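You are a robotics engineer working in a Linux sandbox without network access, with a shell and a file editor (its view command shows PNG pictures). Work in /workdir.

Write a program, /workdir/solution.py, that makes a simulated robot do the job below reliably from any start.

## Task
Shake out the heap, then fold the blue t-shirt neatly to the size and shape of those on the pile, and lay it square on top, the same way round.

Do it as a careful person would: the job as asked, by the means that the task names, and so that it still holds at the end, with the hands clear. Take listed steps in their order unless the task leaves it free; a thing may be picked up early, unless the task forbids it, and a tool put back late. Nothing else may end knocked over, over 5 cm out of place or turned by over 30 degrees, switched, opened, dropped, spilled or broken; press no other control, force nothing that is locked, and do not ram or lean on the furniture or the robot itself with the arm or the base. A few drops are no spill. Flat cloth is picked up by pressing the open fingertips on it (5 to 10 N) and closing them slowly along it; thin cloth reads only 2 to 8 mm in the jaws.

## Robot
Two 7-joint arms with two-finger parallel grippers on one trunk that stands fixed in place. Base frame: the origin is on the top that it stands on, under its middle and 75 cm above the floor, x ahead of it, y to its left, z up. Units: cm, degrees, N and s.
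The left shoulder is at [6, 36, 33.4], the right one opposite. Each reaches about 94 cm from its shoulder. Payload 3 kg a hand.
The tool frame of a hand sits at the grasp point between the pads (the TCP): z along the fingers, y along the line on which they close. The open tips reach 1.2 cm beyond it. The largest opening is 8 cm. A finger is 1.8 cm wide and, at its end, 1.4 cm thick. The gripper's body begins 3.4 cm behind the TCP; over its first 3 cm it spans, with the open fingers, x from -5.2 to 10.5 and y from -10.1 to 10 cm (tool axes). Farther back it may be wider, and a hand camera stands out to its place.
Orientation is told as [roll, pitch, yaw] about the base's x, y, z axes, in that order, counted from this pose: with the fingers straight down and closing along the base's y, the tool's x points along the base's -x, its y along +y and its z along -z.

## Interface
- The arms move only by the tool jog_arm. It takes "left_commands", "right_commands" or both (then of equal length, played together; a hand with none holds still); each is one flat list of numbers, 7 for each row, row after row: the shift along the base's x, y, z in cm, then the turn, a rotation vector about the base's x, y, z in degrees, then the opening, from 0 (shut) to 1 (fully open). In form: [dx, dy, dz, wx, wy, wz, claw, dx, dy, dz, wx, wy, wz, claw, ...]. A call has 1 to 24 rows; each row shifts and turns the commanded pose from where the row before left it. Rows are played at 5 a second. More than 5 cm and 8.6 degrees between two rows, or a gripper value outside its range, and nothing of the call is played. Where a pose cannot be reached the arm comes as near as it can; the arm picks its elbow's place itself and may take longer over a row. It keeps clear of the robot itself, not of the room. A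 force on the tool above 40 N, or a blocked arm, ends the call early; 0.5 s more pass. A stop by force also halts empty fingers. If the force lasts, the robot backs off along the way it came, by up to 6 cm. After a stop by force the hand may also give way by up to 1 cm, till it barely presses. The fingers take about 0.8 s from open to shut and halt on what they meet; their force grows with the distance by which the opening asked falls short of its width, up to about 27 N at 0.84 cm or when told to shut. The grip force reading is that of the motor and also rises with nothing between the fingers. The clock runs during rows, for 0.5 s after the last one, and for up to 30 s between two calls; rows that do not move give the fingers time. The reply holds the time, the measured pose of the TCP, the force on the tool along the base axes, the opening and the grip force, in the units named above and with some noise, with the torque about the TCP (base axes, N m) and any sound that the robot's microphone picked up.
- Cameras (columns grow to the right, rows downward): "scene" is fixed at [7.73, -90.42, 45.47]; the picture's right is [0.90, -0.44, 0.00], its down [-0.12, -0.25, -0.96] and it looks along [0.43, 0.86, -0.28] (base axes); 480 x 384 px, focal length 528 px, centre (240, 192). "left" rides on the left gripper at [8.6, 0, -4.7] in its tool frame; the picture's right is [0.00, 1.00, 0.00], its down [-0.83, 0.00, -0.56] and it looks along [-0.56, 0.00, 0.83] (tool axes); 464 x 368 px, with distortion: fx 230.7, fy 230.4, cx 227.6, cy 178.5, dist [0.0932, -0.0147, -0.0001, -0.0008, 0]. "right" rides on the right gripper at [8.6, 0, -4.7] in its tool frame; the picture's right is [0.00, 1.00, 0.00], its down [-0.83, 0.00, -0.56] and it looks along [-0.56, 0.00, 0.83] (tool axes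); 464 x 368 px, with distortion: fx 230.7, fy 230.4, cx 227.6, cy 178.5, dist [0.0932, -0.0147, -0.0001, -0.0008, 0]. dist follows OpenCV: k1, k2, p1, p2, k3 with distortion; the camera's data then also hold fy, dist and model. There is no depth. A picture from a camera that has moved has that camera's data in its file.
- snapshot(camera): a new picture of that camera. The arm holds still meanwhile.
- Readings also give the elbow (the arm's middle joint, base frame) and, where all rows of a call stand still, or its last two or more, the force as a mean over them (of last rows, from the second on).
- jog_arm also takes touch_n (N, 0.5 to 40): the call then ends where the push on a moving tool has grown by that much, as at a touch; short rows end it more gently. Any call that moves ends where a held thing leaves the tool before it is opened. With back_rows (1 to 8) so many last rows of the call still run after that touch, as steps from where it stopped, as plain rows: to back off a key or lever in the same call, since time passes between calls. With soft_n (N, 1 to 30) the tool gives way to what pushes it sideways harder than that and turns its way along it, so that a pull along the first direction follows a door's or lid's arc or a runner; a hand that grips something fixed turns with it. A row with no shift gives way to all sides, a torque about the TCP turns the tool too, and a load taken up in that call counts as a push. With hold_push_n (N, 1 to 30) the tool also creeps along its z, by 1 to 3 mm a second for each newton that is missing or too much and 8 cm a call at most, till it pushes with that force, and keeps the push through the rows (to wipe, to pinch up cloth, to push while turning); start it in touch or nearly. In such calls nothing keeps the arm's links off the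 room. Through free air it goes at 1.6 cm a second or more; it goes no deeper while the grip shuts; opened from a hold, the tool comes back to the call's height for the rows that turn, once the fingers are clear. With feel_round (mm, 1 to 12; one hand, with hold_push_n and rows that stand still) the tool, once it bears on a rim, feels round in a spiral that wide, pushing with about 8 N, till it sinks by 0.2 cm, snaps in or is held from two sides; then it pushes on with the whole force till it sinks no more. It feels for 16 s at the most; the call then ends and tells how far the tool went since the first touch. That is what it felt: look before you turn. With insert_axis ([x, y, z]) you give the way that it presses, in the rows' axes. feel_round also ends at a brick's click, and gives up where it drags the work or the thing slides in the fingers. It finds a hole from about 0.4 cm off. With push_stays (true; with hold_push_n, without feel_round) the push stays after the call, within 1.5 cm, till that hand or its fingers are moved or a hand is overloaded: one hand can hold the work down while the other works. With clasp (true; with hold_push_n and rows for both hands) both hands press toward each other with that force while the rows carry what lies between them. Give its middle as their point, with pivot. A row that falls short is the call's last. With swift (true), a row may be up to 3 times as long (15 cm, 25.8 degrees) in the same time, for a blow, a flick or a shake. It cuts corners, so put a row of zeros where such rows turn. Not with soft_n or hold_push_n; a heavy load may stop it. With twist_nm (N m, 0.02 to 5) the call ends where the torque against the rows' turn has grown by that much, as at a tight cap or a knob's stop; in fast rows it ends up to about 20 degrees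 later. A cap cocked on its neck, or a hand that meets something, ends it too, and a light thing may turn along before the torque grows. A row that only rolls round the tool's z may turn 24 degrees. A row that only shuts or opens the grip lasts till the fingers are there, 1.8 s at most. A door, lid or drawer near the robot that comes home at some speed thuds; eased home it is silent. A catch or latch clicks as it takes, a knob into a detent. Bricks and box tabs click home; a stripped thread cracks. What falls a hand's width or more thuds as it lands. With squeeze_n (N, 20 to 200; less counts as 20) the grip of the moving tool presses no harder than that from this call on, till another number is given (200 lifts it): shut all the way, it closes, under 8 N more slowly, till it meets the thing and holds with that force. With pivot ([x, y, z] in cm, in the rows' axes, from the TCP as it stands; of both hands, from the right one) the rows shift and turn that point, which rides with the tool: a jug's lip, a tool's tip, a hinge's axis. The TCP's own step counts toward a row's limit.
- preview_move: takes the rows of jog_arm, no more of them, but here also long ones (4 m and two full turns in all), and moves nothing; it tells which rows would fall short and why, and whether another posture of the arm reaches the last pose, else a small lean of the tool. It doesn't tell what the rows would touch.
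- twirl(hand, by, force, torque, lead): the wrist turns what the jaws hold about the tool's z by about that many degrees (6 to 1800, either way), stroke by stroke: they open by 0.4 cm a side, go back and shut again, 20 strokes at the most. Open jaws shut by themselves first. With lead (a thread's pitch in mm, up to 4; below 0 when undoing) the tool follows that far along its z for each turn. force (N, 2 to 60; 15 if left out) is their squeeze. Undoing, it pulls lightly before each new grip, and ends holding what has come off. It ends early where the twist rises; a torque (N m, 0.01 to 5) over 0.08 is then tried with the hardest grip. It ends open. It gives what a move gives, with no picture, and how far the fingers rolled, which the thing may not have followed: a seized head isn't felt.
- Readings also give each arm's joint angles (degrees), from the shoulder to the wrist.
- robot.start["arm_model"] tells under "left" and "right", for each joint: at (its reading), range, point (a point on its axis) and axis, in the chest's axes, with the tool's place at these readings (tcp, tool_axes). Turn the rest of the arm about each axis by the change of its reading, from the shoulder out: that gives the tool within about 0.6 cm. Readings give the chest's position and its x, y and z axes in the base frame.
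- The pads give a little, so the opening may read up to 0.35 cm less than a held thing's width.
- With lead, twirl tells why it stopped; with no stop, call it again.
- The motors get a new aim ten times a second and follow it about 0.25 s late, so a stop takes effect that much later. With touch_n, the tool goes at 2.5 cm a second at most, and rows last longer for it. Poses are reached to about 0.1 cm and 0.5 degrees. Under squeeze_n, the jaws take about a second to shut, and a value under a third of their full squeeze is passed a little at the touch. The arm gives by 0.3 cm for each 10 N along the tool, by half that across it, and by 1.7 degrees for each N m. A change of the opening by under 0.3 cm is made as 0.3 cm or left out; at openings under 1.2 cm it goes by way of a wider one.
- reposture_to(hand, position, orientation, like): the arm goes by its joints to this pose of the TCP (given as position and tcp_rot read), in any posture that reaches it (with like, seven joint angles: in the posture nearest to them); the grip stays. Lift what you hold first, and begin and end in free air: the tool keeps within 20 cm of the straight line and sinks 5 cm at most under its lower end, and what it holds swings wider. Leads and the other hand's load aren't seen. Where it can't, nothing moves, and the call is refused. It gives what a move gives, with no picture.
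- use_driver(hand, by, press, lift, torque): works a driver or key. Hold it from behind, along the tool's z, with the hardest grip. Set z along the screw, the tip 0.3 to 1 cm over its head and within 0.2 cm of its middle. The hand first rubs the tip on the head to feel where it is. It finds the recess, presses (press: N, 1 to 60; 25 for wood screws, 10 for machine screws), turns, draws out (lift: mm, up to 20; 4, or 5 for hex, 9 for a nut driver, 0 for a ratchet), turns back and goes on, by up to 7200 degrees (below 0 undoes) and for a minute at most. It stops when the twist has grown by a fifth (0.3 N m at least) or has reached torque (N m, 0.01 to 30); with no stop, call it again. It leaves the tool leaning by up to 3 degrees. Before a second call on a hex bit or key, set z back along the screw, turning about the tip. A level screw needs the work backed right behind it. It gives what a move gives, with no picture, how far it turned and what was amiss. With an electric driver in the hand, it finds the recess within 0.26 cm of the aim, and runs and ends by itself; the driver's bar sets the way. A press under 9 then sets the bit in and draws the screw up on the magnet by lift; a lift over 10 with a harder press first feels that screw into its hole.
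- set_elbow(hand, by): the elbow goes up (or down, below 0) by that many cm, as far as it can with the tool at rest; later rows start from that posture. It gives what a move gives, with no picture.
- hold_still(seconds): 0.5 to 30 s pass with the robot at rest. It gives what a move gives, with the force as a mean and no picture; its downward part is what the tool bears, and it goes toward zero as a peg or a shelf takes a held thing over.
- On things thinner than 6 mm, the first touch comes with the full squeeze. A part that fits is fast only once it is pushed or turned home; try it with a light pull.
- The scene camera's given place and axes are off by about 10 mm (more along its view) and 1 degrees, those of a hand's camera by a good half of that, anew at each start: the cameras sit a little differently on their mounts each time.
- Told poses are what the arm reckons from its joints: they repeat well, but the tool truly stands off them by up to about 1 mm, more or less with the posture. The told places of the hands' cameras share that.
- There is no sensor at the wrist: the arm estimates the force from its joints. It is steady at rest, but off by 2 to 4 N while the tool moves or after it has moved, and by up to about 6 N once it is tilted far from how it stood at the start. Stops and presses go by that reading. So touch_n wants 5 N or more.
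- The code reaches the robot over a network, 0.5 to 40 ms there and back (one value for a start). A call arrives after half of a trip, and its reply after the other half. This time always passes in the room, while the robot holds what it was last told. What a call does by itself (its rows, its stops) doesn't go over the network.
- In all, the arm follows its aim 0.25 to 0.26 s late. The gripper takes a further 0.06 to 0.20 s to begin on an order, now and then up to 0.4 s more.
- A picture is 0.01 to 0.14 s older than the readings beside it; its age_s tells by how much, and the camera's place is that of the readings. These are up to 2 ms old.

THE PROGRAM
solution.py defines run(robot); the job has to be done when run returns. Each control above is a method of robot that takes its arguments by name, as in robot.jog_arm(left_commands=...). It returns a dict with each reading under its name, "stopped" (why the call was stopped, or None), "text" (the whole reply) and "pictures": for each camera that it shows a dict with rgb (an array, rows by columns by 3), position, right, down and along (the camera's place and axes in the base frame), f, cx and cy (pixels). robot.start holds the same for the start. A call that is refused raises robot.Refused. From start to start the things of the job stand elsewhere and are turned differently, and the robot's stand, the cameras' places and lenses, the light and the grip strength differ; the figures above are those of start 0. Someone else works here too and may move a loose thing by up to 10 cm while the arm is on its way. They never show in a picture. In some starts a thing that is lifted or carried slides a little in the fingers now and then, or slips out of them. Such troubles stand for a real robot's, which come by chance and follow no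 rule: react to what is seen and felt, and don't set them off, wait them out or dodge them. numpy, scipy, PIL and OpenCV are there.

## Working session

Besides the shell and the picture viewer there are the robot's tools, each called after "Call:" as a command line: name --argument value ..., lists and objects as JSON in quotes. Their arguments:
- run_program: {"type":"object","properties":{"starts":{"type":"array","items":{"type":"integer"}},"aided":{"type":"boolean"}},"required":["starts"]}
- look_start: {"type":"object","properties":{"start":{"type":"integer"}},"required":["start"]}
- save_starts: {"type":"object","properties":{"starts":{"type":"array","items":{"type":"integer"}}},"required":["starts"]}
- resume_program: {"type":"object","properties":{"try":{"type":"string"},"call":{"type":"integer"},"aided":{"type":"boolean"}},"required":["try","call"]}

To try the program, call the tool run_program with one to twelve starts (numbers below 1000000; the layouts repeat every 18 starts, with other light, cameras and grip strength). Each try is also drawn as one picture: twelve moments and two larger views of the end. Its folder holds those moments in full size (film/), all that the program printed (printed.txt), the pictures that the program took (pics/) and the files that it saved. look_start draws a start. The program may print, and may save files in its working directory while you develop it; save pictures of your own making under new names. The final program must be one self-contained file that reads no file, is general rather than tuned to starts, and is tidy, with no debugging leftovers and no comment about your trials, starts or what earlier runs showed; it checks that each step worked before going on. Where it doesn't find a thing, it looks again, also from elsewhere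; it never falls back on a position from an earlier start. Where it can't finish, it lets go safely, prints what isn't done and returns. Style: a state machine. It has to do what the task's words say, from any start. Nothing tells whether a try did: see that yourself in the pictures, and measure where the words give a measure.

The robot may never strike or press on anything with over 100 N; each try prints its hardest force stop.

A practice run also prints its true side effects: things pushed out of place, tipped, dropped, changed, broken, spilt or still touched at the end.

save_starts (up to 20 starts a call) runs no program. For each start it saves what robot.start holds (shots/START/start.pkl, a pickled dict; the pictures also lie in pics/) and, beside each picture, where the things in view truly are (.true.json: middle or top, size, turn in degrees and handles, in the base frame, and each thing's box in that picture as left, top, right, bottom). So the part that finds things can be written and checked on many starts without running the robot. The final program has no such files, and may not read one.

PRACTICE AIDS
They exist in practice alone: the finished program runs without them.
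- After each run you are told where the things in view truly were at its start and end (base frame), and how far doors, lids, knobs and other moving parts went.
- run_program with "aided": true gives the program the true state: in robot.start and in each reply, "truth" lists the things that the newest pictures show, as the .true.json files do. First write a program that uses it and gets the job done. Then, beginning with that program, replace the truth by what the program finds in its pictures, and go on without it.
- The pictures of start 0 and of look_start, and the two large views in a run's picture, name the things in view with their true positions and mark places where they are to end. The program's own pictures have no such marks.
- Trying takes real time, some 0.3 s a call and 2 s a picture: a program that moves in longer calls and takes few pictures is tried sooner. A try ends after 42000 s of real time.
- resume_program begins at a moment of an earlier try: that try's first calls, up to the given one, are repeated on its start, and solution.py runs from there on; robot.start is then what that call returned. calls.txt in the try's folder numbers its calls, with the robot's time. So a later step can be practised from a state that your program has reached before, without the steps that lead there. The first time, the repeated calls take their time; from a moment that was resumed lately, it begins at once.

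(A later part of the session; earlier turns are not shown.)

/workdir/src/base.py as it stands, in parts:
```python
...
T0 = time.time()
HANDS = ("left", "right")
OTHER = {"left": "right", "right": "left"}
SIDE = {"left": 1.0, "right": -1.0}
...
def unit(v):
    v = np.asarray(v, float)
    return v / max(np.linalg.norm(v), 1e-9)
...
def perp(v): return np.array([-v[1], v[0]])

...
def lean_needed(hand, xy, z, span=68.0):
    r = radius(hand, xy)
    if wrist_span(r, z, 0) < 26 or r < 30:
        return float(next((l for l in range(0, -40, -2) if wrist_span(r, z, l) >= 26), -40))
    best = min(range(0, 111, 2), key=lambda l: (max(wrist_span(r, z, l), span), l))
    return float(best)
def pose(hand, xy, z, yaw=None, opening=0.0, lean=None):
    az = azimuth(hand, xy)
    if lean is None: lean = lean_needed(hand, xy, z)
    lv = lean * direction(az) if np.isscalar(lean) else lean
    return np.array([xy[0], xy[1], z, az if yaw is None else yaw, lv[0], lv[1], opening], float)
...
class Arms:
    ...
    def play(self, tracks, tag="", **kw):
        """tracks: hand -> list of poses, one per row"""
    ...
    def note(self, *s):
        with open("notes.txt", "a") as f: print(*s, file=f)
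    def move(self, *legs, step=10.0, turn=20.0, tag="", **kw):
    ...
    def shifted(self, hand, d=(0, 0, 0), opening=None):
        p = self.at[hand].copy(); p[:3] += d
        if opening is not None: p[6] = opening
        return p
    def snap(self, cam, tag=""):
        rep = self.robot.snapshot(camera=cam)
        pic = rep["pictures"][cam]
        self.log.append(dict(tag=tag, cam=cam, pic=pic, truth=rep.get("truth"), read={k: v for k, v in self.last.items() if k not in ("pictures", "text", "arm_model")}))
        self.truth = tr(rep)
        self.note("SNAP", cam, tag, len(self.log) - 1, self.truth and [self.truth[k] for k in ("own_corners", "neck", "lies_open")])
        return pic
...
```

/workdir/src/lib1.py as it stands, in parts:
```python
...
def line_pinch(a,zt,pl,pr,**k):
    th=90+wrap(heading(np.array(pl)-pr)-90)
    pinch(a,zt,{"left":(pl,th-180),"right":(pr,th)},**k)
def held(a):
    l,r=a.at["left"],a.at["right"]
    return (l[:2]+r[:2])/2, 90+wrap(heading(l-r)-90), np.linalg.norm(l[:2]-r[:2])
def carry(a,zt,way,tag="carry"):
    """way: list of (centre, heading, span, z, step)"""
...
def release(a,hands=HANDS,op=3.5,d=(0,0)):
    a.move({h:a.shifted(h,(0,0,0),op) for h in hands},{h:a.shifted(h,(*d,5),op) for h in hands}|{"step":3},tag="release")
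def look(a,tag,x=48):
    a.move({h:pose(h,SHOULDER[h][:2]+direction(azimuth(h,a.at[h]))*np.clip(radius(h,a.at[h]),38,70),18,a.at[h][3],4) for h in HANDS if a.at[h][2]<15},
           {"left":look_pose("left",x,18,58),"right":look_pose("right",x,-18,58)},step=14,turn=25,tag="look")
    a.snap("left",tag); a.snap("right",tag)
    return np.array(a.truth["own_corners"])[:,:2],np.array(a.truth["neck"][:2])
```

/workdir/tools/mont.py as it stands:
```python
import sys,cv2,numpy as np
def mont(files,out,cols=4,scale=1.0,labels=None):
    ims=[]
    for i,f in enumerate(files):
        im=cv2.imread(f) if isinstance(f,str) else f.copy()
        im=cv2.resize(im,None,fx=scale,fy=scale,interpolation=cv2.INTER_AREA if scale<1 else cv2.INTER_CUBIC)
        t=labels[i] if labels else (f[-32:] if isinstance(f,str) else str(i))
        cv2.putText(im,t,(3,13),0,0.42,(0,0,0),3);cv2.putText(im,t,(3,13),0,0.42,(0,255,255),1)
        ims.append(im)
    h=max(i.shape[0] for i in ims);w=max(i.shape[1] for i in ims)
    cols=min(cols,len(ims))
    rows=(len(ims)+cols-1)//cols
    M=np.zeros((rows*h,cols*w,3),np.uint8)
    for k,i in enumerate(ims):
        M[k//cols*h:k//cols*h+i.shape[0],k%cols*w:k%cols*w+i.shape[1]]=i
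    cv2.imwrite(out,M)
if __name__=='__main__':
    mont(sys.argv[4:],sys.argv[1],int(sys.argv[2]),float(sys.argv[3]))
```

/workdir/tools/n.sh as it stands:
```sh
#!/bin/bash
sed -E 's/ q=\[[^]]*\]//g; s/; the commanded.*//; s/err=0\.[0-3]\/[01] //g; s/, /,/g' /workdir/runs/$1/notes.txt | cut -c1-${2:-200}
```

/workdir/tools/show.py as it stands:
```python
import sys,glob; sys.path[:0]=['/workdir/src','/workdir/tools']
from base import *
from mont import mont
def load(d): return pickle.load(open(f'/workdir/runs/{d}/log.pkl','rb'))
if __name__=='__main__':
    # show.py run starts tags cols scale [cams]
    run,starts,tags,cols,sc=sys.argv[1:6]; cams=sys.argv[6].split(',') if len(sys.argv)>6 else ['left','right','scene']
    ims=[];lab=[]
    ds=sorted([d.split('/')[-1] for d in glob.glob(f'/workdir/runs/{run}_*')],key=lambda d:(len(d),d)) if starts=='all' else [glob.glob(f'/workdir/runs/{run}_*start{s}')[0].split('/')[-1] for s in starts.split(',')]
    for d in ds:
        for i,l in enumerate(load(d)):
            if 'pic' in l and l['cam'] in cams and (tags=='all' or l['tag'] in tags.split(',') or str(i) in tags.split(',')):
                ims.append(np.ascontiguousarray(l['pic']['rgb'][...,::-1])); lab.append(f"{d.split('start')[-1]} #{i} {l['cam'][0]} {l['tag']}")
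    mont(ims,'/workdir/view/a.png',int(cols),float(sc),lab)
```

View /workdir/view/b.png

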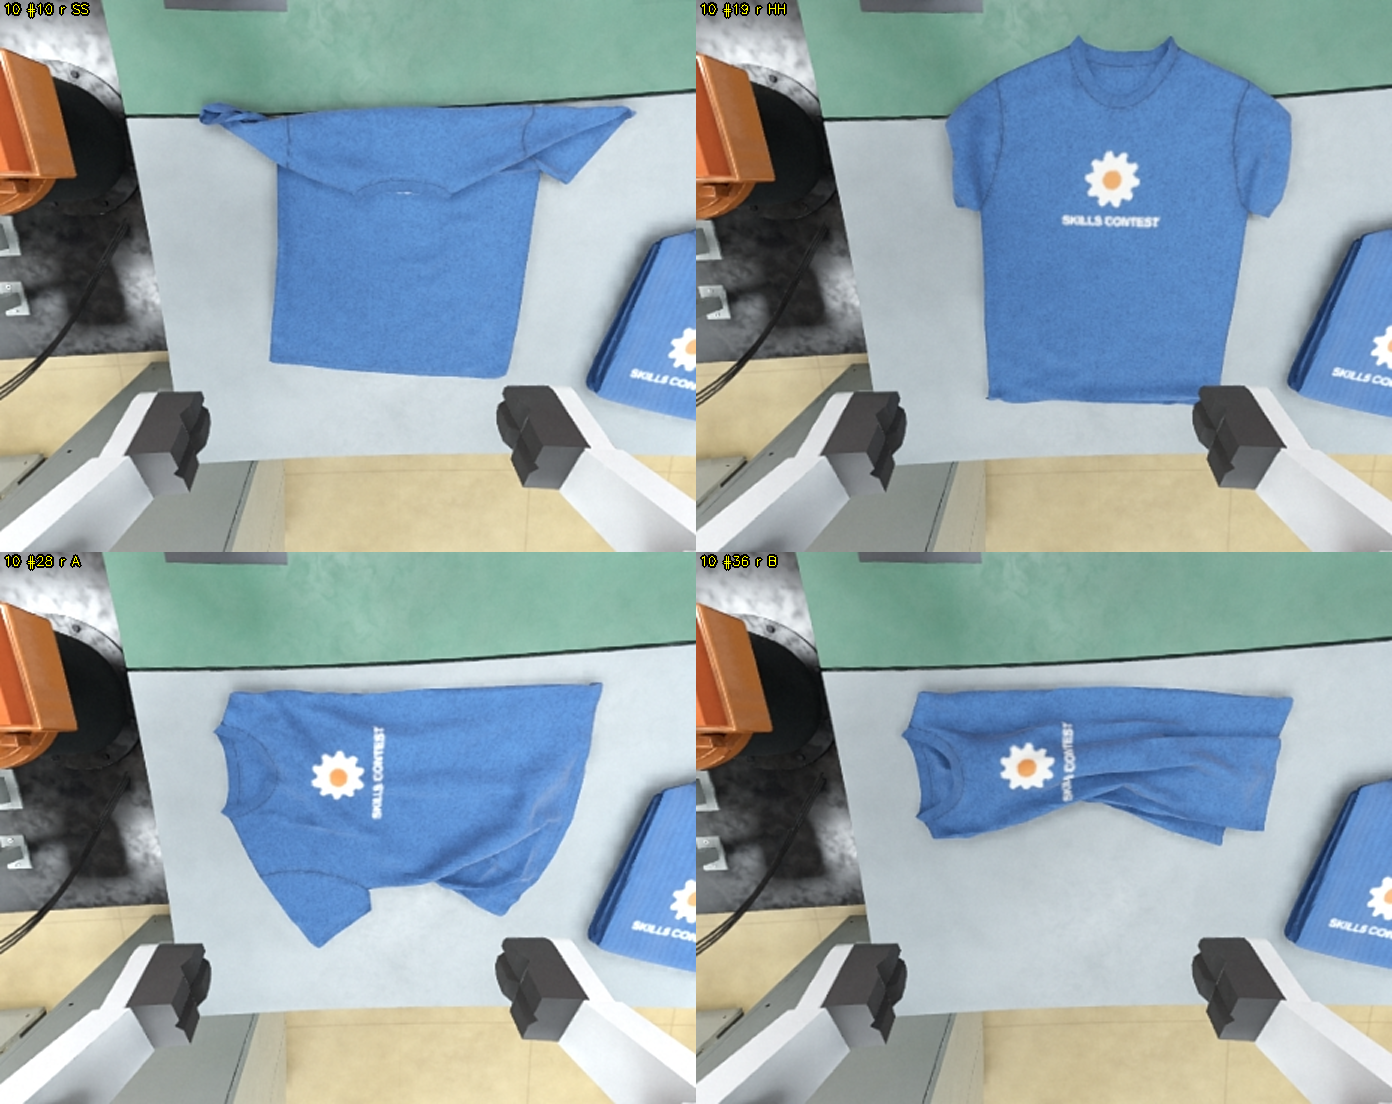

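View /workdir/view/a.png

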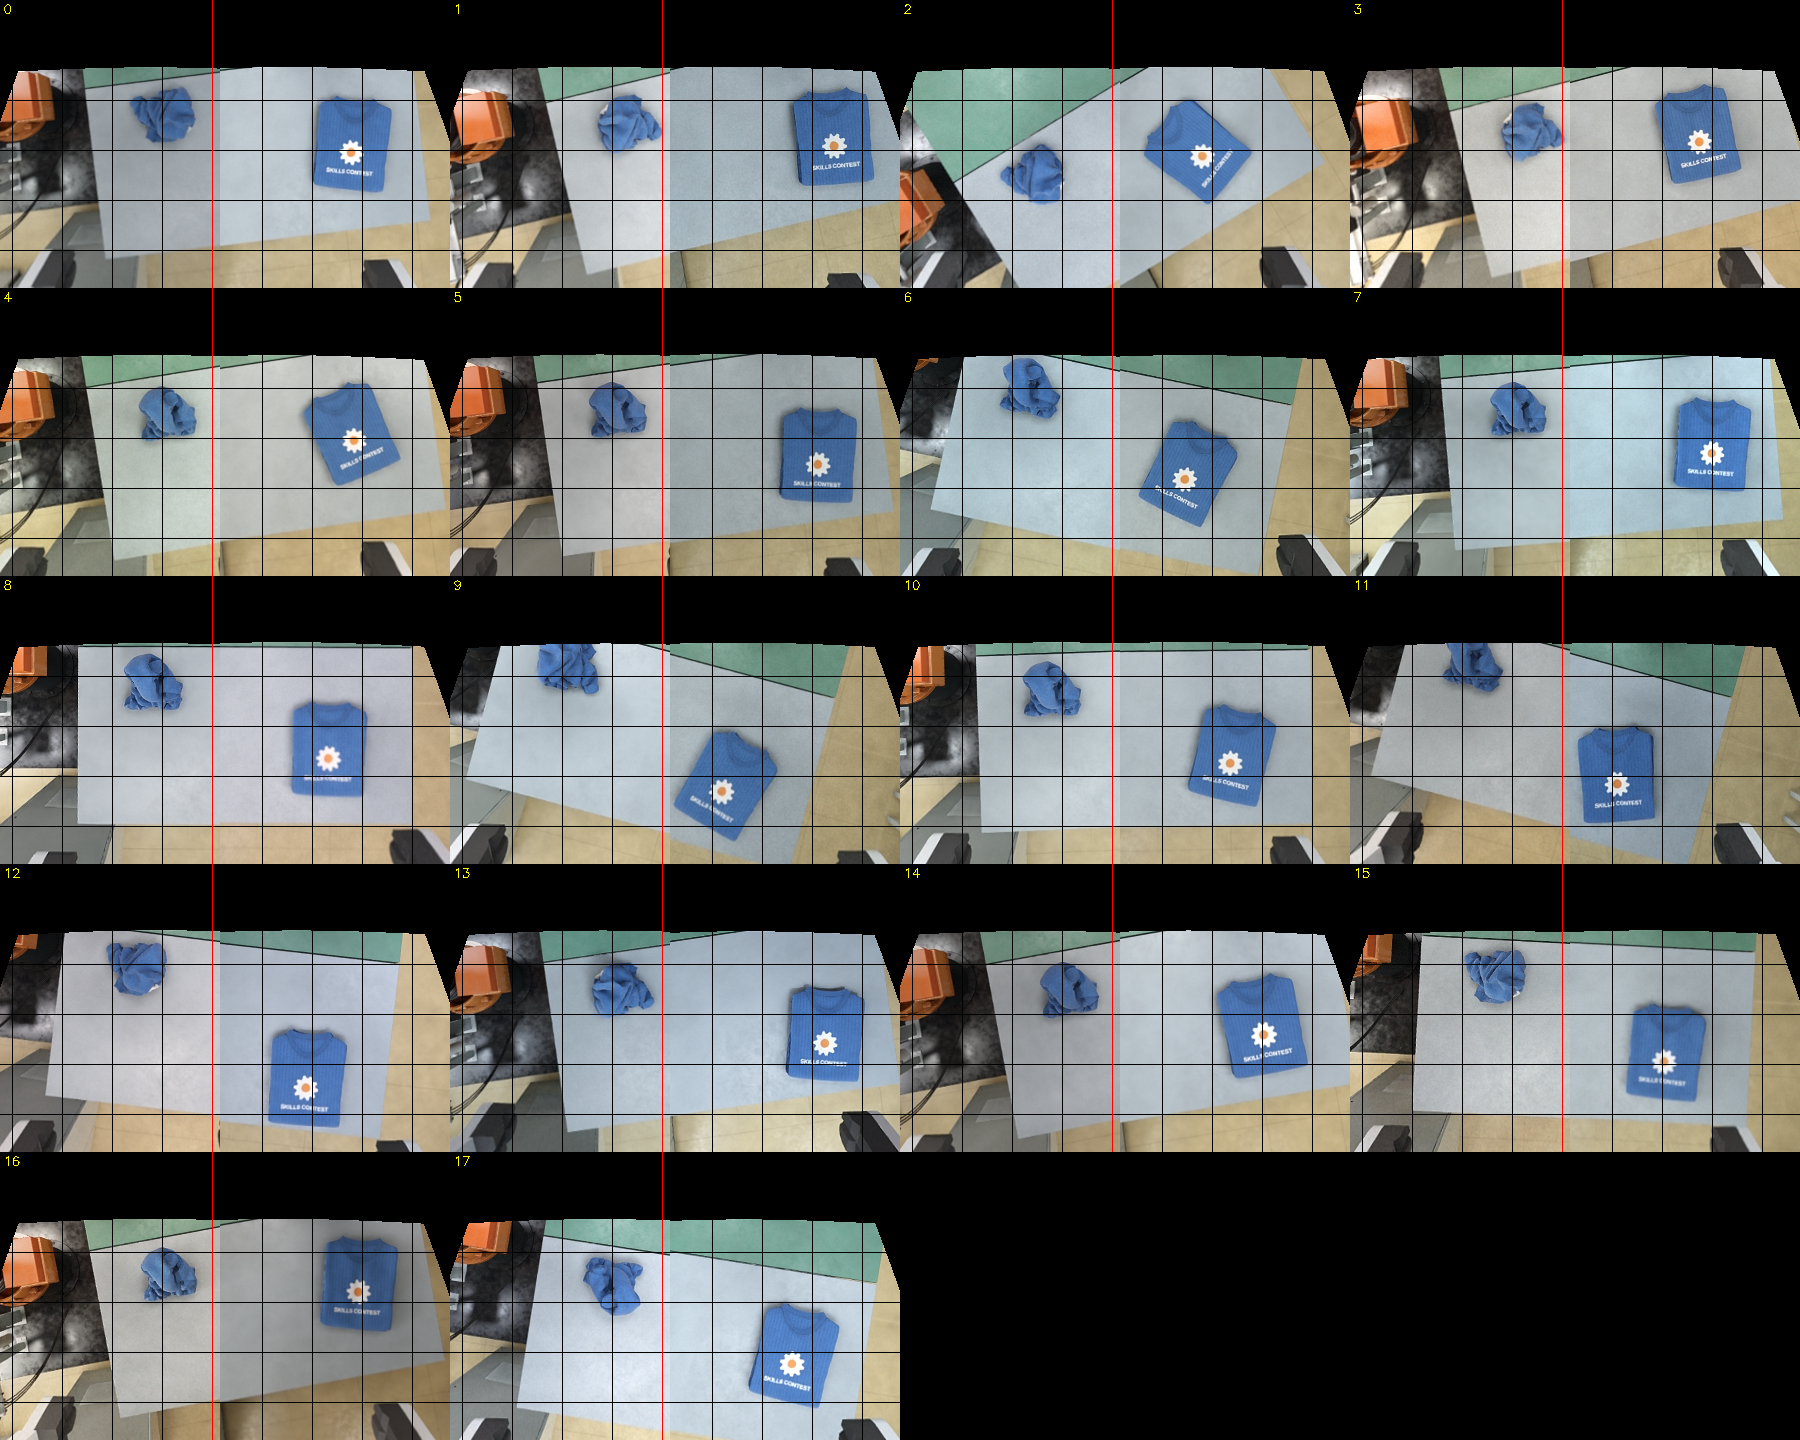

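```bash
cd /workdir && tools/n.sh 012_start10 220 | tail -32; cat > src/e4.py <<'EOF'
def tension(a):
    u=unit(a.at["left"][:3]-a.at["right"][:3])
    return (np.array(a.last["right_force"])-a.last["left_force"])@u/2
def widen(a,inc,tag="widen"):
    u=unit(a.at["left"][:3]-a.at["right"][:3])
    a.move({"left":a.shifted("left",u*inc/2),"right":a.shifted("right",-u*inc/2)},tag=tag)
    a.note("span %.1f T %.1f"%(held(a)[2],tension(a)))
def go(a,robot):
    zt=0.0
    a.snap("scene","flat")
    c,n=np.array(a.truth["own_corners"])[:,:2],np.array(a.truth["neck"][:2])
    hc=c[:2].mean(0); ax=unit(n-hc); b=perp(ax); b=b*np.sign(b[1])
    line_pinch(a,zt,hc+2*ax+14*b,n-4.5*ax+14*b)
    m,th,d=held(a)
    carry(a,zt,[(m+(0,-14),th+10,d,18,7),((58,-5),90,d,54,9),((81,-5),90,d,55,8)],"A up")
    a.snap("scene","hang0"); T0=tension(a); a.note("T0",T0,d)
    for k in range(4):
        widen(a,1.0); a.snap("scene","hang%d"%(k+1))
        if tension(a)-T0>5: break
    m,th,d=held(a)
    carry(a,zt,[((81,-5),90,d,51,2),((40,-5),90,d,9,7),((35,-5),90,d,2.2,4)],"A")
    a.snap("scene","laid")
    release(a); c,n=look(a,"A")
EOF
cat src/base.py src/lib1.py src/e4.py > solution.py && python3 tools/mock.py 10 && tail -5 /tmp/mock/notes.txt | cut -c1-200
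```

```text
SNAP left SS 9 [[[77.3,-33.0,0.1],[79.3,15.1,0.1],[31.2,28.2,1.1],[30.2,-40.7,0.6]],[43.6,-6.9,0.5],0.73]
SNAP right SS 10 [[[77.3,-33.0,0.1],[79.3,15.1,0.1],[31.2,28.2,1.1],[30.2,-40.7,0.6]],[43.6,-6.9,0.5],0.73]
pinch down n=8S dt=3.0 t=75.4 real=9 l[77,14,2,-92,0,0] F=[1,0,2] o=3.99/0 r[75,-31,2,88,0,0] F=[1,0,-1] o=3.99/0
pinch press n=2 dt=0.9 t=76.3 real=7 l[77,14,2,-92,0,0] F=[1,0,2] o=3.99/0 r[75,-31,1,88,0,0] err=0.4/0 F=[0,0,2] o=3.99/0
height [np.float64(1.62),np.float64(1.4)]
pinch shut n=1 dt=5.5 t=81.8 real=50 l[77,14,2,-93,0,0] F=[0,0,2] o=0.25/8 r[75,-31,1,88,0,0] F=[0,0,3] o=0.44/10
HH n=24S dt=6.3 t=88.1 real=46 l[69,17,16,-90,0,0] F=[0,0,0] o=0.25/8 r[69,-29,16,90,0,0] F=[1,2,-2] o=0.44/11
HH n=4S dt=1.5 t=89.6 real=16 l[84,16,3,-90,15,-4] F=[0,0,2] o=0.25/8 r[84,-29,2,90,7,1] F=[1,0,-2] o=0.42/11
release n=3 dt=2.3 t=91.9 real=12 l[84,16,8,-90,16,-4] F=[0,1,2] o=3.46/0 r[84,-28,7,90,8,1] F=[0,0,-1] o=3.53/0
look n=6S dt=1.8 t=93.7 real=1 l[48,18,58,0,-19,0] F=[1,1,0] o=7.98/0 r[48,-18,58,0,-20,0] F=[-1,0,0] o=8.00/0
SNAP left HH 18 [[[85.6,-29.8,0.1],[86.7,17.3,0.9],[37.8,19.2,0.7],[33.2,-28.5,0.0]],[21.6,-3.5,0.1],0.92]
SNAP right HH 19 [[[85.6,-29.8,0.1],[86.7,17.3,0.9],[37.8,19.2,0.7],[33.2,-28.5,0.0]],[21.6,-3.5,0.1],0.92]
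frame [86.15 -6.25] [21.6 -3.5] 64.60855206549672 47.1128432595614
pinch down n=12S dt=3.0 t=96.7 real=6 l[85,8,2,-183,17,-6] F=[0,-1,3] o=3.97/0 r[27,10,2,-2,0,0] F=[1,0,-1] o=3.99/0
pinch press n=2 dt=1.0 t=97.7 real=9 l[85,8,2,-183,18,-6] F=[-1,-1,6] o=3.97/0 r[27,10,1,-2,0,0] err=0.4/0 F=[0,0,2] o=3.99/0
height [np.float64(1.99),np.float64(1.45)]
pinch shut n=1 dt=5.5 t=103.2 real=55 l[85,8,2,-183,18,-6] F=[0,0,5] o=0.23/12 r[27,10,1,-2,0,0] F=[0,0,1] o=0.40/37
A n=24S dt=6.3 t=109.5 real=65 l[54,24,23,-90,0,0] F=[0,0,1] o=0.23/12 r[54,-34,23,90,0,0] F=[1,1,-1] o=0.36/37
A n=6S dt=1.7 t=111.2 real=18 l[35,24,2,-90,-5,2] F=[1,1,2] o=0.23/12 r[35,-34,2,90,-12,-1] F=[0,1,1] o=0.36/37
release n=3 dt=1.6 t=112.8 real=13 l[35,24,7,-90,-5,2] F=[0,-1,0] o=3.53/0 r[35,-34,7,90,-12,-1] F=[0,0,-1] o=3.55/0
look n=6S dt=2.0 t=114.8 real=1 l[48,18,58,0,-20,0] F=[0,0,0] o=8.00/0 r[48,-18,58,0,-20,0] F=[1,1,-1] o=7.96/0
SNAP left A 27 [[[71.0,20.2,0.1],[43.8,21.7,0.4],[50.4,-25.4,0.4],[83.7,-25.4,0.0]],[48.2,-39.2,0.1],0.74]
SNAP right A 28 [[[71.0,20.2,0.1],[43.8,21.7,0.4],[50.4,-25.4,0.4],[83.7,-25.4,0.0]],[48.2,-39.2,0.1],0.74]
pinch down n=8S dt=2.9 t=117.7 real=10 l[61,24,2,-90,0,0] F=[0,0,1] o=3.97/0 r[61,-34,2,90,0,0] F=[1,1,-1] o=3.97/0
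pinch press n=2 dt=1.0 t=118.7 real=8 l[61,24,1,-90,0,0] F=[0,-1,2] o=3.97/0 r[61,-34,1,90,0,0] err=0.5/0 F=[1,2,2] o=3.97/0
height [np.float64(1.48),np.float64(1.41)]
pinch shut n=1 dt=5.5 t=124.2 real=53 l[61,24,1,-90,0,0] F=[0,-1,2] o=0.23/14 r[61,-34,1,90,0,0] F=[2,2,2] o=0.38/14
B n=15S dt=3.5 t=127.7 real=40 l[60,24,2,-90,0,0] F=[0,0,2] o=0.23/14 r[60,-34,2,90,0,0] F=[2,0,0] o=0.38/14
release n=3 dt=1.6 t=129.3 real=15 l[60,24,7,-90,0,0] F=[0,0,1] o=3.53/0 r[60,-34,7,90,0,0] F=[1,1,0] o=3.49/0
look n=5S dt=1.7 t=131.0 real=1 l[48,18,58,0,-20,0] F=[2,1,-1] o=7.98/0 r[48,-18,58,0,-20,0] F=[0,0,0] o=7.98/0
SNAP left B 35 [[[50.9,23.6,0.1],[46.3,20.8,0.1],[50.0,-24.5,0.7],[53.0,-29.7,0.0]],[49.0,-40.0,0.1],0.46]
SNAP right B 36 [[[50.9,23.6,0.1],[46.3,20.8,0.1],[50.0,-24.5,0.7],[53.0,-29.7,0.0]],[49.0,-40.0,0.1],0.46]
SNAP scene laid 15 [[[54.8, -27.4, 0.1], [52.2, -25.6, 0.1], [55.1, -18.6, 2.5], [54.0, -19.3, 0.0]], [43.4, -22.7, 8.7], 0.1]
release n=3 dt=1.1 t=15.0 real=0 l[35,-1,7,-90,0,0] err=0.0/0 F=[0,0,0] o=3.50/0 q=[37,23,-1,92,0,65,36] r[35,-9,7,90,0,0] err=0.0/0 F=[0,0,0] o=3.50/0 q=[-20,-22,0,145,0,57,-20]
look n=5S dt=1.5 t=16.5 real=0 l[48,18,58,0,-20,0] err=0.0/0 F=[0,0,0] o=8.00/0 q=[37,23,-1,92,0,65,36] r[48,-18,58,0,-20,0] err=0.0/0 F=[0,0,0] o=8.00/0 q=[-20,-22,0,145,0,57,-20]
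SNAP left A 18 [[[54.8, -27.4, 0.1], [52.2, -25.6, 0.1], [55.1, -18.6, 2.5], [54.0, -19.3, 0.0]], [43.4, -22.7, 8.7], 0.1]
SNAP right A 19 [[[54.8, -27.4, 0.1], [52.2, -25.6, 0.1], [55.1, -18.6, 2.5], [54.0, -19.3, 0.0]], [43.4, -22.7, 8.7], 0.1]
```

Call:
resume_program --try "012_start10" --call 48 --aided true

```text
start 10: the program ran to its end; ended at 120 s after 20 calls; force stops 0; side effects: none; picture: runs/013_start10/film.png
truly, at the start (base frame, cm): blue t-shirt middle [46.4, -23.6, 5.3], its own corners (two of the hem, then the upper outer ends) [[54.8, -27.4, 0.1], [52.2, -25.6, 0.1], [55.1, -18.6, 2.5], [54.0, -19.3, 0.0]], the middle of its top edge [43.4, -22.7, 8.7], 10% lying open
truly, at the end (base frame, cm): blue t-shirt middle [53.2, -10.2, 0.6], its own corners (two of the hem, then the upper outer ends) [[71.3, 20.4, 0.1], [42.8, 24.7, 0.1], [48.3, -24.9, 0.2], [78.1, -23.0, 0.0]], the middle of its top edge [48.6, -39.9, 0.1], 76% lying open
```

```bash
cd /workdir; tools/n.sh 013_start10 220; python3 tools/show.py 013 all all 3 1.3 right,scene
```

```text
SNAP scene flat 0 [[[85.6,-29.8,0.1],[86.7,17.3,0.9],[37.8,19.2,0.7],[33.2,-28.5,0.0]],[21.6,-3.5,0.1],0.92]
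pinch down n=12S dt=3.0 t=96.8 real=6 l[85,8,2,-183,17,-6] F=[0,0,9] o=3.95/0 r[27,10,2,-2,0,0] F=[1,0,-1] o=3.99/0
pinch press n=2 dt=0.9 t=97.7 real=10 l[85,8,2,-183,17,-6] F=[-1,0,7] o=3.97/0 r[27,10,1,-2,0,0] err=0.6/0 F=[0,1,1] o=3.99/0
height [np.float64(1.94),np.float64(1.47)]
pinch shut n=1 dt=5.5 t=103.2 real=57 l[85,8,2,-183,17,-6] F=[-1,0,6] o=0.25/10 r[27,10,2,-2,0,0] F=[0,1,0] o=0.44/13
A up n=16S dt=4.9 t=108.1 real=49 l[81,24,55,-90,30,-5] F=[-1,-1,2] o=0.23/10 r[81,-34,55,90,28,1] F=[2,0,-4] o=0.42/12
SNAP scene hang0 5 [[[76.3,20.1,16.5],[80.0,24.5,43.0],[78.0,-26.7,33.5],[75.1,-24.9,4.8]],[80.9,-38.1,40.0],0.17]
T0 0.6103849032065196 57.981363385143
widen n=1 dt=1.6 t=109.7 real=10 l[81,25,55,-90,30,-5] F=[-1,-2,2] o=0.23/10 r[81,-34,55,90,28,1] F=[2,1,-3] o=0.42/12
span 59.0 T 1.6
SNAP scene hang1 7 [[[81.7,20.0,16.2],[80.7,24.8,43.0],[79.9,-26.2,33.6],[83.0,-25.2,4.2]],[82.0,-38.6,39.9],0.12]
widen n=1 dt=0.7 t=110.4 real=5 l[81,25,55,-90,30,-5] F=[0,-1,2] o=0.23/10 r[81,-35,55,90,28,1] F=[2,1,-2] o=0.42/12
span 60.0 T 1.3
SNAP scene hang2 9 [[[80.8,20.0,16.2],[80.4,25.1,43.0],[79.5,-26.0,34.0],[83.2,-25.1,4.3]],[81.9,-38.9,39.9],0.13]
widen n=1 dt=0.8 t=111.2 real=5 l[81,25,55,-90,30,-5] F=[-1,-2,2] o=0.23/10 r[81,-35,55,90,28,1] F=[2,2,-2] o=0.42/11
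span 60.9 T 1.9
SNAP scene hang3 11 [[[81.8,19.8,16.2],[80.7,25.4,42.9],[79.4,-25.8,34.4],[84.5,-24.9,4.6]],[82.2,-39.2,39.9],0.13]
widen n=1 dt=0.8 t=112.0 real=6 l[81,26,55,-90,30,-5] F=[-2,-3,1] o=0.23/10 r[81,-36,55,90,28,1] F=[1,2,-3] o=0.42/12
span 61.8 T 2.8
SNAP scene hang4 13 [[[81.5,19.8,16.4],[80.7,25.6,43.0],[79.2,-25.5,35.0],[83.5,-24.4,4.9]],[82.2,-39.3,39.8],0.13]
A n=14S dt=3.4 t=115.4 real=28 l[35,26,2,-90,-8,2] F=[0,-2,2] o=0.23/10 r[35,-36,2,91,-12,0] F=[0,2,1] o=0.42/11
SNAP scene laid 15 [[[71.7,20.6,0.1],[43.7,26.3,0.1],[48.1,-24.8,0.2],[78.1,-23.0,0.0]],[48.3,-39.7,0.1],0.75]
release n=3 dt=2.3 t=117.7 real=14 l[35,26,7,-90,-8,2] F=[0,0,0] o=3.55/0 r[35,-36,7,91,-12,0] F=[1,1,0] o=3.51/0
look n=6S dt=2.1 t=119.8 real=1 l[48,18,58,0,-20,0] F=[-1,0,1] o=8.00/0 r[48,-18,58,0,-20,0] F=[-1,-1,1] o=8.00/0
SNAP left A 18 [[[71.3,20.4,0.1],[42.8,24.7,0.1],[48.3,-24.9,0.2],[78.1,-23.0,0.0]],[48.6,-39.9,0.1],0.76]
SNAP right A 19 [[[71.3,20.4,0.1],[42.8,24.7,0.1],[48.3,-24.9,0.2],[78.1,-23.0,0.0]],[48.6,-39.9,0.1],0.76]
```

View /workdir/view/a.png

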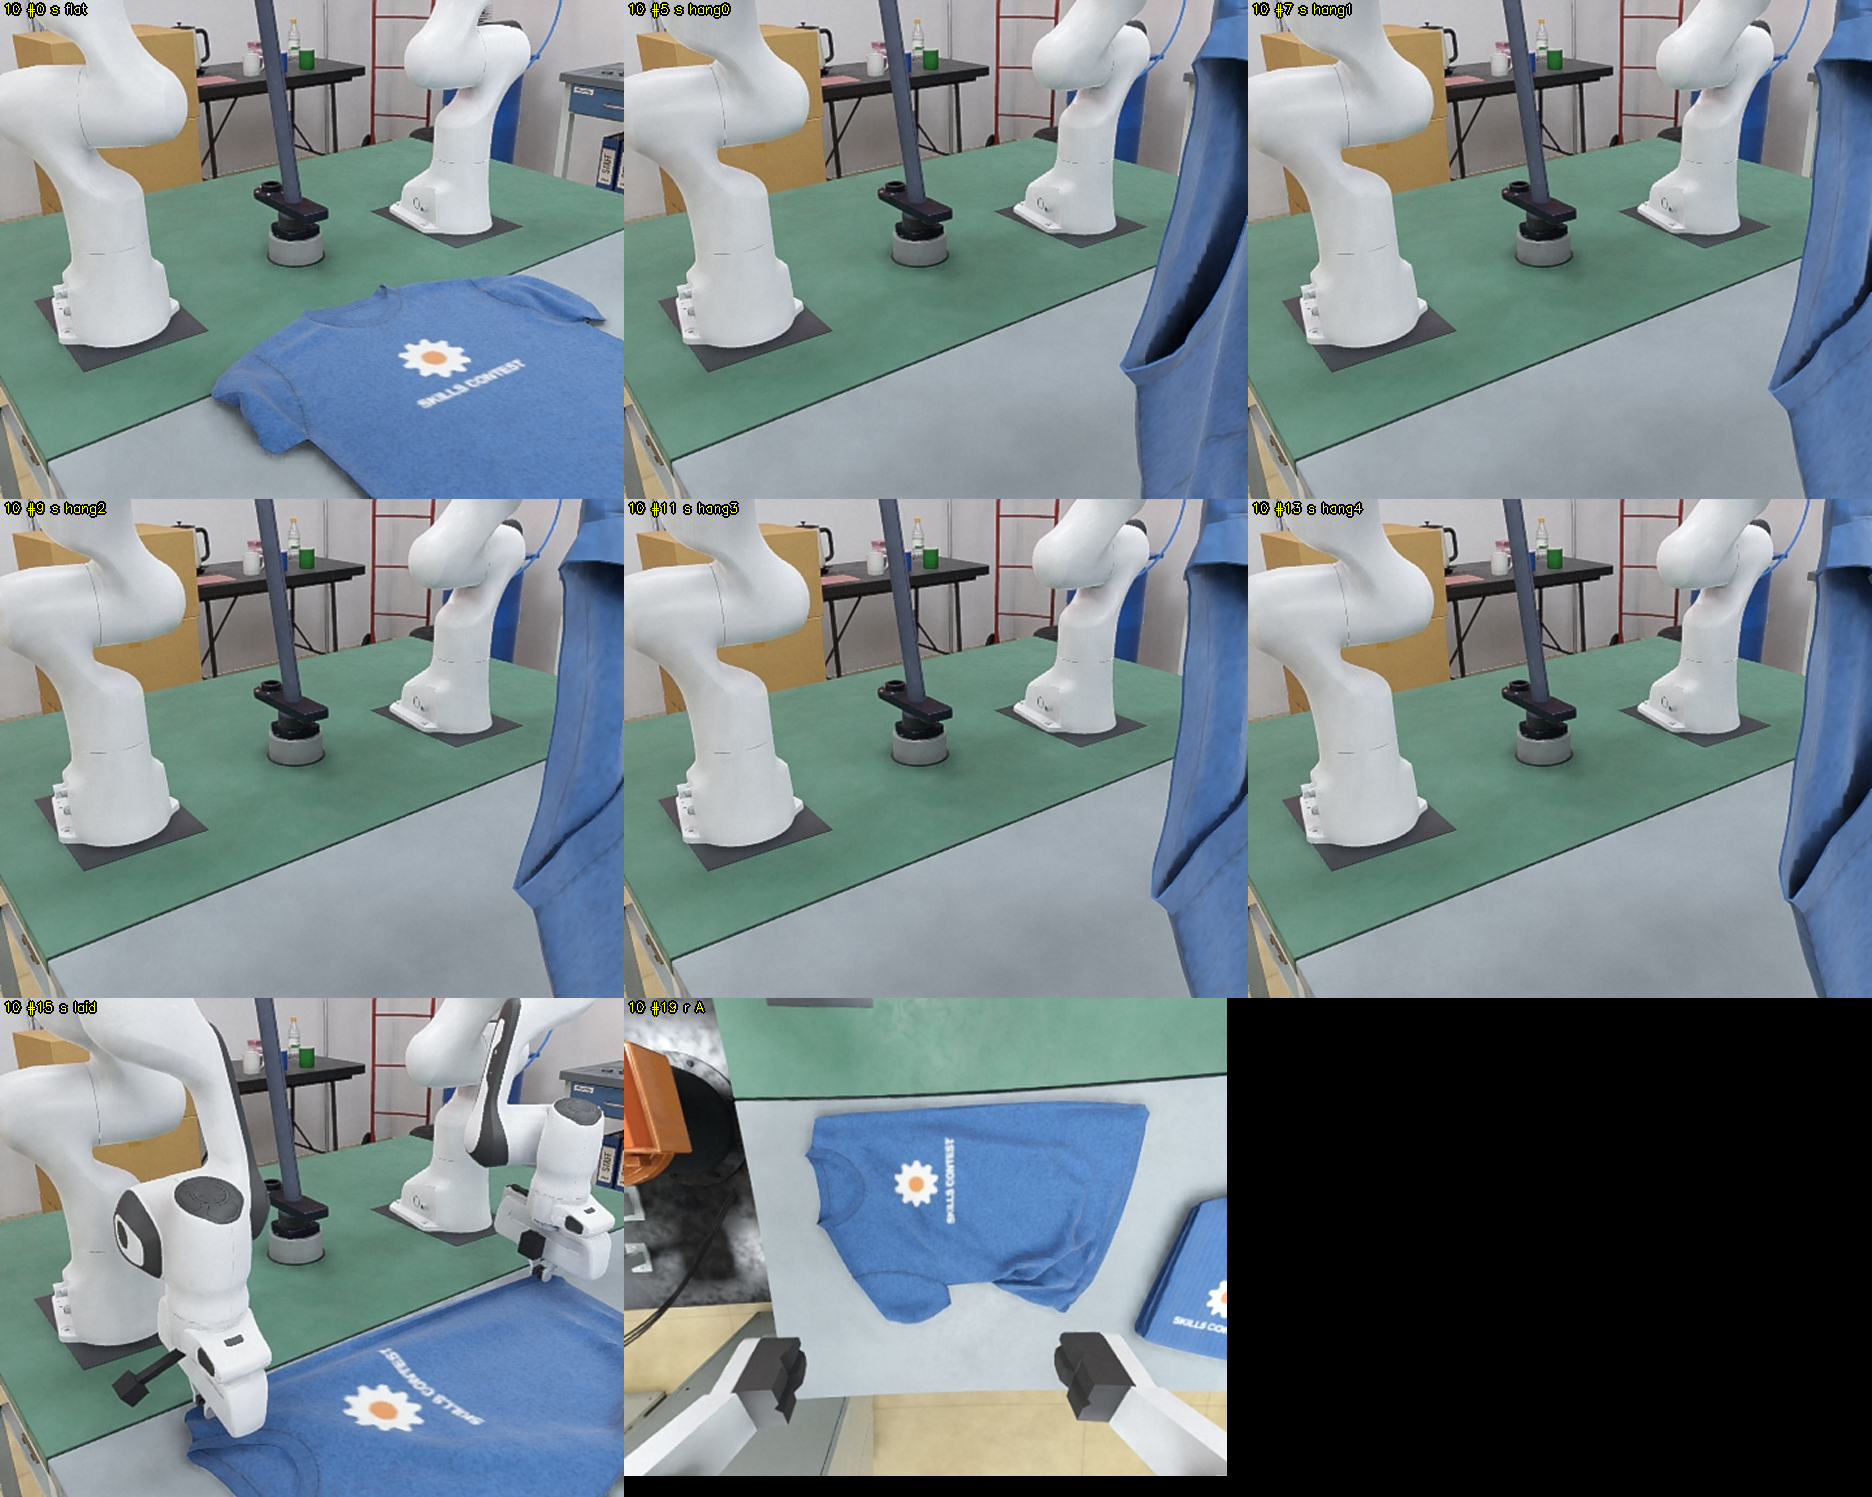

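```bash
cd /workdir && cat > src/lib2.py <<'EOF'
def tension(a):
    u=unit(a.at["left"][:3]-a.at["right"][:3])
    return (np.array(a.last["right_force"])-a.last["left_force"])@u/2
def follow(a,zt,ways,steps,tag="follow",**kw):
    """ways: hand -> list of (x,y,z,dyaw)"""
    cur={h:np.array([*a.at[h][:2],a.at[h][2]-zt,0.0]) for h in ways}
    tracks={h:[] for h in ways}
    for i,step in enumerate(steps):
        goal={h:np.array(ways[h][i],float) for h in ways}
        n=max(1,*[math.ceil(max(np.linalg.norm((goal[h]-cur[h])[:3])/step,abs(goal[h][3]-cur[h][3])/(2*step))) for h in ways])
        for h in ways:
            for k in range(n):
                w=cur[h]+(goal[h]-cur[h])*(k+1)/n
                p=pose(h,w[:2],w[2]+zt,a.at[h][3]+w[3],a.at[h][6],lean=lean_needed(h,w[:2],w[2]+zt,70))
                lim=20+6*max(0,w[2]-2)
                p[4:6]*=min(1,lim/max(1e-6,np.linalg.norm(p[4:6])))
                prev=(tracks[h] or [a.at[h]])[-1]; dv=p[4:6]-prev[4:6]
                p[4:6]=prev[4:6]+dv*min(1,16/max(1e-6,np.linalg.norm(dv)))
                tracks[h].append(p)
        cur=goal
    r=a.play(tracks,tag=tag,**kw)
    if "short" in r.get("text",""): a.note("TEXT",r["text"][:400])
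def peel(a,zt,inward,size,shift=(0,0),tag="peel",stretch=1.0):
    """size: hand -> (s,h)"""
    u=unit(a.at["left"][:2]-a.at["right"][:2]); ways={}
    for h in HANDS:
        p=a.at[h][:2]+SIDE[h]*u*stretch/2; s,H=size[h]; e=p+shift
        ways[h]=[(*(e+inward*s*0.4),H*0.7,0),(*(e+inward*s),H,0),(*(e+inward*s),H-.5,0),(*(e+inward*3),3.5,0),(*(e+inward*0.5),2.2,0)]
    d=np.linalg.norm(a.at["left"][:2]-a.at["right"][:2])+stretch
    big=max(HANDS,key=lambda h:size[h][1])
    for i in range(5):
        p,q=np.array(ways[big][i]),np.array(ways[OTHER[big]][i]); v=(p-q)[:3]; w=np.array([*u,0])*SIDE[big]
        across=v-(v@w)*w; p[:3]=q[:3]+across+w*math.sqrt(d*d-across@across); ways[big][i]=p
    follow(a,zt,{h:w[:2] for h,w in ways.items()},[6,6],tag+" up")
    a.snap("scene",tag+" up")
    follow(a,zt,{h:w[3:] for h,w in ways.items()},[4.5,2],tag+" down")
EOF
cat > src/e5.py <<'EOF'
def go(a,robot):
    zt=0.0
    a.snap("scene","flat")
    c,n=np.array(a.truth["own_corners"])[:,:2],np.array(a.truth["neck"][:2])
    hc=c[:2].mean(0); ax=unit(n-hc); b=perp(ax); b=b*np.sign(b[1])
    line_pinch(a,zt,hc+2*ax+14*b,n-4.5*ax+14*b)
    peel(a,zt,-b,{"left":(15,13),"right":(28,25)},shift=(-2,4),tag="A")
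    release(a); c,n=look(a,"A")
    hc=c[0]+23.6*b; ax=unit(n-hc); b=perp(ax); b=b*np.sign(b[1])
    line_pinch(a,zt,n-4.5*ax-14*b,hc+2*ax-14*b)
    peel(a,zt,b,{"right":(14,13),"left":(27,25)},tag="B")
    release(a); c,n=look(a,"B")
EOF
cat src/base.py src/lib1.py src/lib2.py src/e5.py > solution.py && python3 tools/mock.py 10 && tail -3 /tmp/mock/notes.txt | cut -c1-200
```

```text
exception
                                           ~~~~~~~~~^^^^^^^^^^^^^^^^^^^
ValueError: math domain error
```

Call:
resume_program --try "012_start10" --call 48 --aided true

```text
start 10: the program ran to its end; ended at 133 s after 21 calls; force stops 0; side effects: none; picture: runs/014_start10/film.png
truly, at the start (base frame, cm): blue t-shirt middle [46.4, -23.6, 5.3], its own corners (two of the hem, then the upper outer ends) [[54.8, -27.4, 0.1], [52.2, -25.6, 0.1], [55.1, -18.6, 2.5], [54.0, -19.3, 0.0]], the middle of its top edge [43.4, -22.7, 8.7], 10% lying open
truly, at the end (base frame, cm): blue t-shirt middle [51.6, -4.4, 0.7], its own corners (two of the hem, then the upper outer ends) [[87.2, -8.1, 0.6], [82.4, 2.5, 1.1], [33.6, -5.1, 0.8], [39.7, -26.7, 0.0]], the middle of its top edge [21.8, -1.7, 0.1], 62% lying open
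```

```bash
cd /workdir; tools/n.sh 014_start10 220 | grep -v "SNAP left"; python3 tools/show.py 014 all "A up,A,B up,B" 2 1.5 right,scene
```

```text
SNAP scene flat 0 [[[85.6,-29.8,0.1],[86.7,17.3,0.9],[37.8,19.2,0.7],[33.2,-28.5,0.0]],[21.6,-3.5,0.1],0.92]
pinch down n=12S dt=3.0 t=96.8 real=6 l[85,8,2,-183,17,-6] F=[0,0,9] o=3.95/0 r[27,10,2,-2,0,0] F=[1,0,-1] o=3.99/0
pinch press n=2 dt=0.9 t=97.7 real=9 l[85,8,2,-183,17,-6] F=[-1,0,7] o=3.97/0 r[27,10,1,-2,0,0] err=0.6/0 F=[0,1,1] o=3.99/0
height [np.float64(1.94),np.float64(1.47)]
pinch shut n=1 dt=5.5 t=103.2 real=55 l[85,8,2,-183,17,-6] F=[-1,0,6] o=0.25/10 r[27,10,2,-2,0,0] F=[0,1,0] o=0.44/13
A up n=7S dt=2.9 t=106.1 real=29 l[83,-3,13,-183,21,-11] F=[0,0,2] o=0.23/10 r[26,-14,25,-2,-4,-4] F=[1,1,0] o=0.44/13
SNAP scene A up 5 [[[85.6,-27.0,0.1],[81.8,0.0,2.3],[30.2,-10.9,2.7],[33.1,-28.5,0.0]],[21.0,-13.4,10.2],0.45]
A down n=10 dt=3.9 t=110.0 real=42 l[83,11,2,-183,10,-3] F=[-1,0,2] o=0.23/10 r[24,14,2,-2,0,0] F=[0,-1,2] o=0.38/37
release n=3 dt=1.7 t=111.7 real=13 l[83,11,7,-183,10,-3] F=[0,0,1] o=3.55/0 r[24,14,7,-2,0,0] F=[0,1,-1] o=3.49/0
look n=10S dt=2.6 t=114.3 real=2 l[48,18,58,0,-20,0] F=[1,2,0] o=8.00/0 r[48,-18,58,0,-20,0] F=[-1,0,1] o=7.98/0
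SNAP right A 10 [[[85.2,-25.2,0.1],[82.4,2.8,1.0],[31.9,-4.7,0.8],[32.8,-27.7,0.0]],[20.3,0.4,0.1],0.72]
pinch down n=12S dt=3.0 t=117.3 real=5 l[24,-14,2,-2,0,0] F=[-1,1,2] o=3.99/0 r[84,-15,2,178,8,2] F=[1,1,-1] o=3.99/0
pinch press n=2 dt=0.9 t=118.2 real=10 l[24,-14,2,-2,0,0] F=[0,1,2] o=3.99/0 r[84,-16,2,178,8,2] err=0.5/0 F=[1,1,3] o=3.99/0
height [np.float64(1.66),np.float64(1.57)]
pinch shut n=1 dt=5.6 t=123.8 real=56 l[24,-14,2,-2,0,0] F=[0,1,2] o=0.00/0 r[84,-16,2,178,8,2] F=[2,0,3] o=0.34/7
B up n=7S dt=2.1 t=125.9 real=22 l[27,13,25,-2,-2,1] F=[-1,-1,0] o=0.00/0 r[85,-2,13,178,22,10] F=[2,-1,-3] o=0.32/6
SNAP scene B up 15 [[[86.9,-3.6,5.4],[82.4,2.6,1.1],[33.6,-5.1,0.8],[39.7,-26.7,0.0]],[21.8,-1.7,0.1],0.6]
B down n=10 dt=2.6 t=128.5 real=28 l[24,-13,2,-2,0,0] F=[0,1,2] o=0.00/0 r[84,-15,2,178,10,3] F=[1,2,0] o=0.34/7
release n=3 dt=1.5 t=130.0 real=14 l[24,-13,7,-2,0,0] F=[0,0,-1] o=3.51/0 r[84,-15,7,178,10,3] F=[0,0,-2] o=3.53/0
look n=10S dt=2.6 t=132.6 real=2 l[48,18,58,0,-20,0] F=[0,0,0] o=7.98/0 r[48,-18,58,0,-20,0] F=[0,0,0] o=8.00/0
SNAP right B 20 [[[87.2,-8.1,0.6],[82.4,2.5,1.1],[33.6,-5.1,0.8],[39.7,-26.7,0.0]],[21.8,-1.7,0.1],0.62]
```

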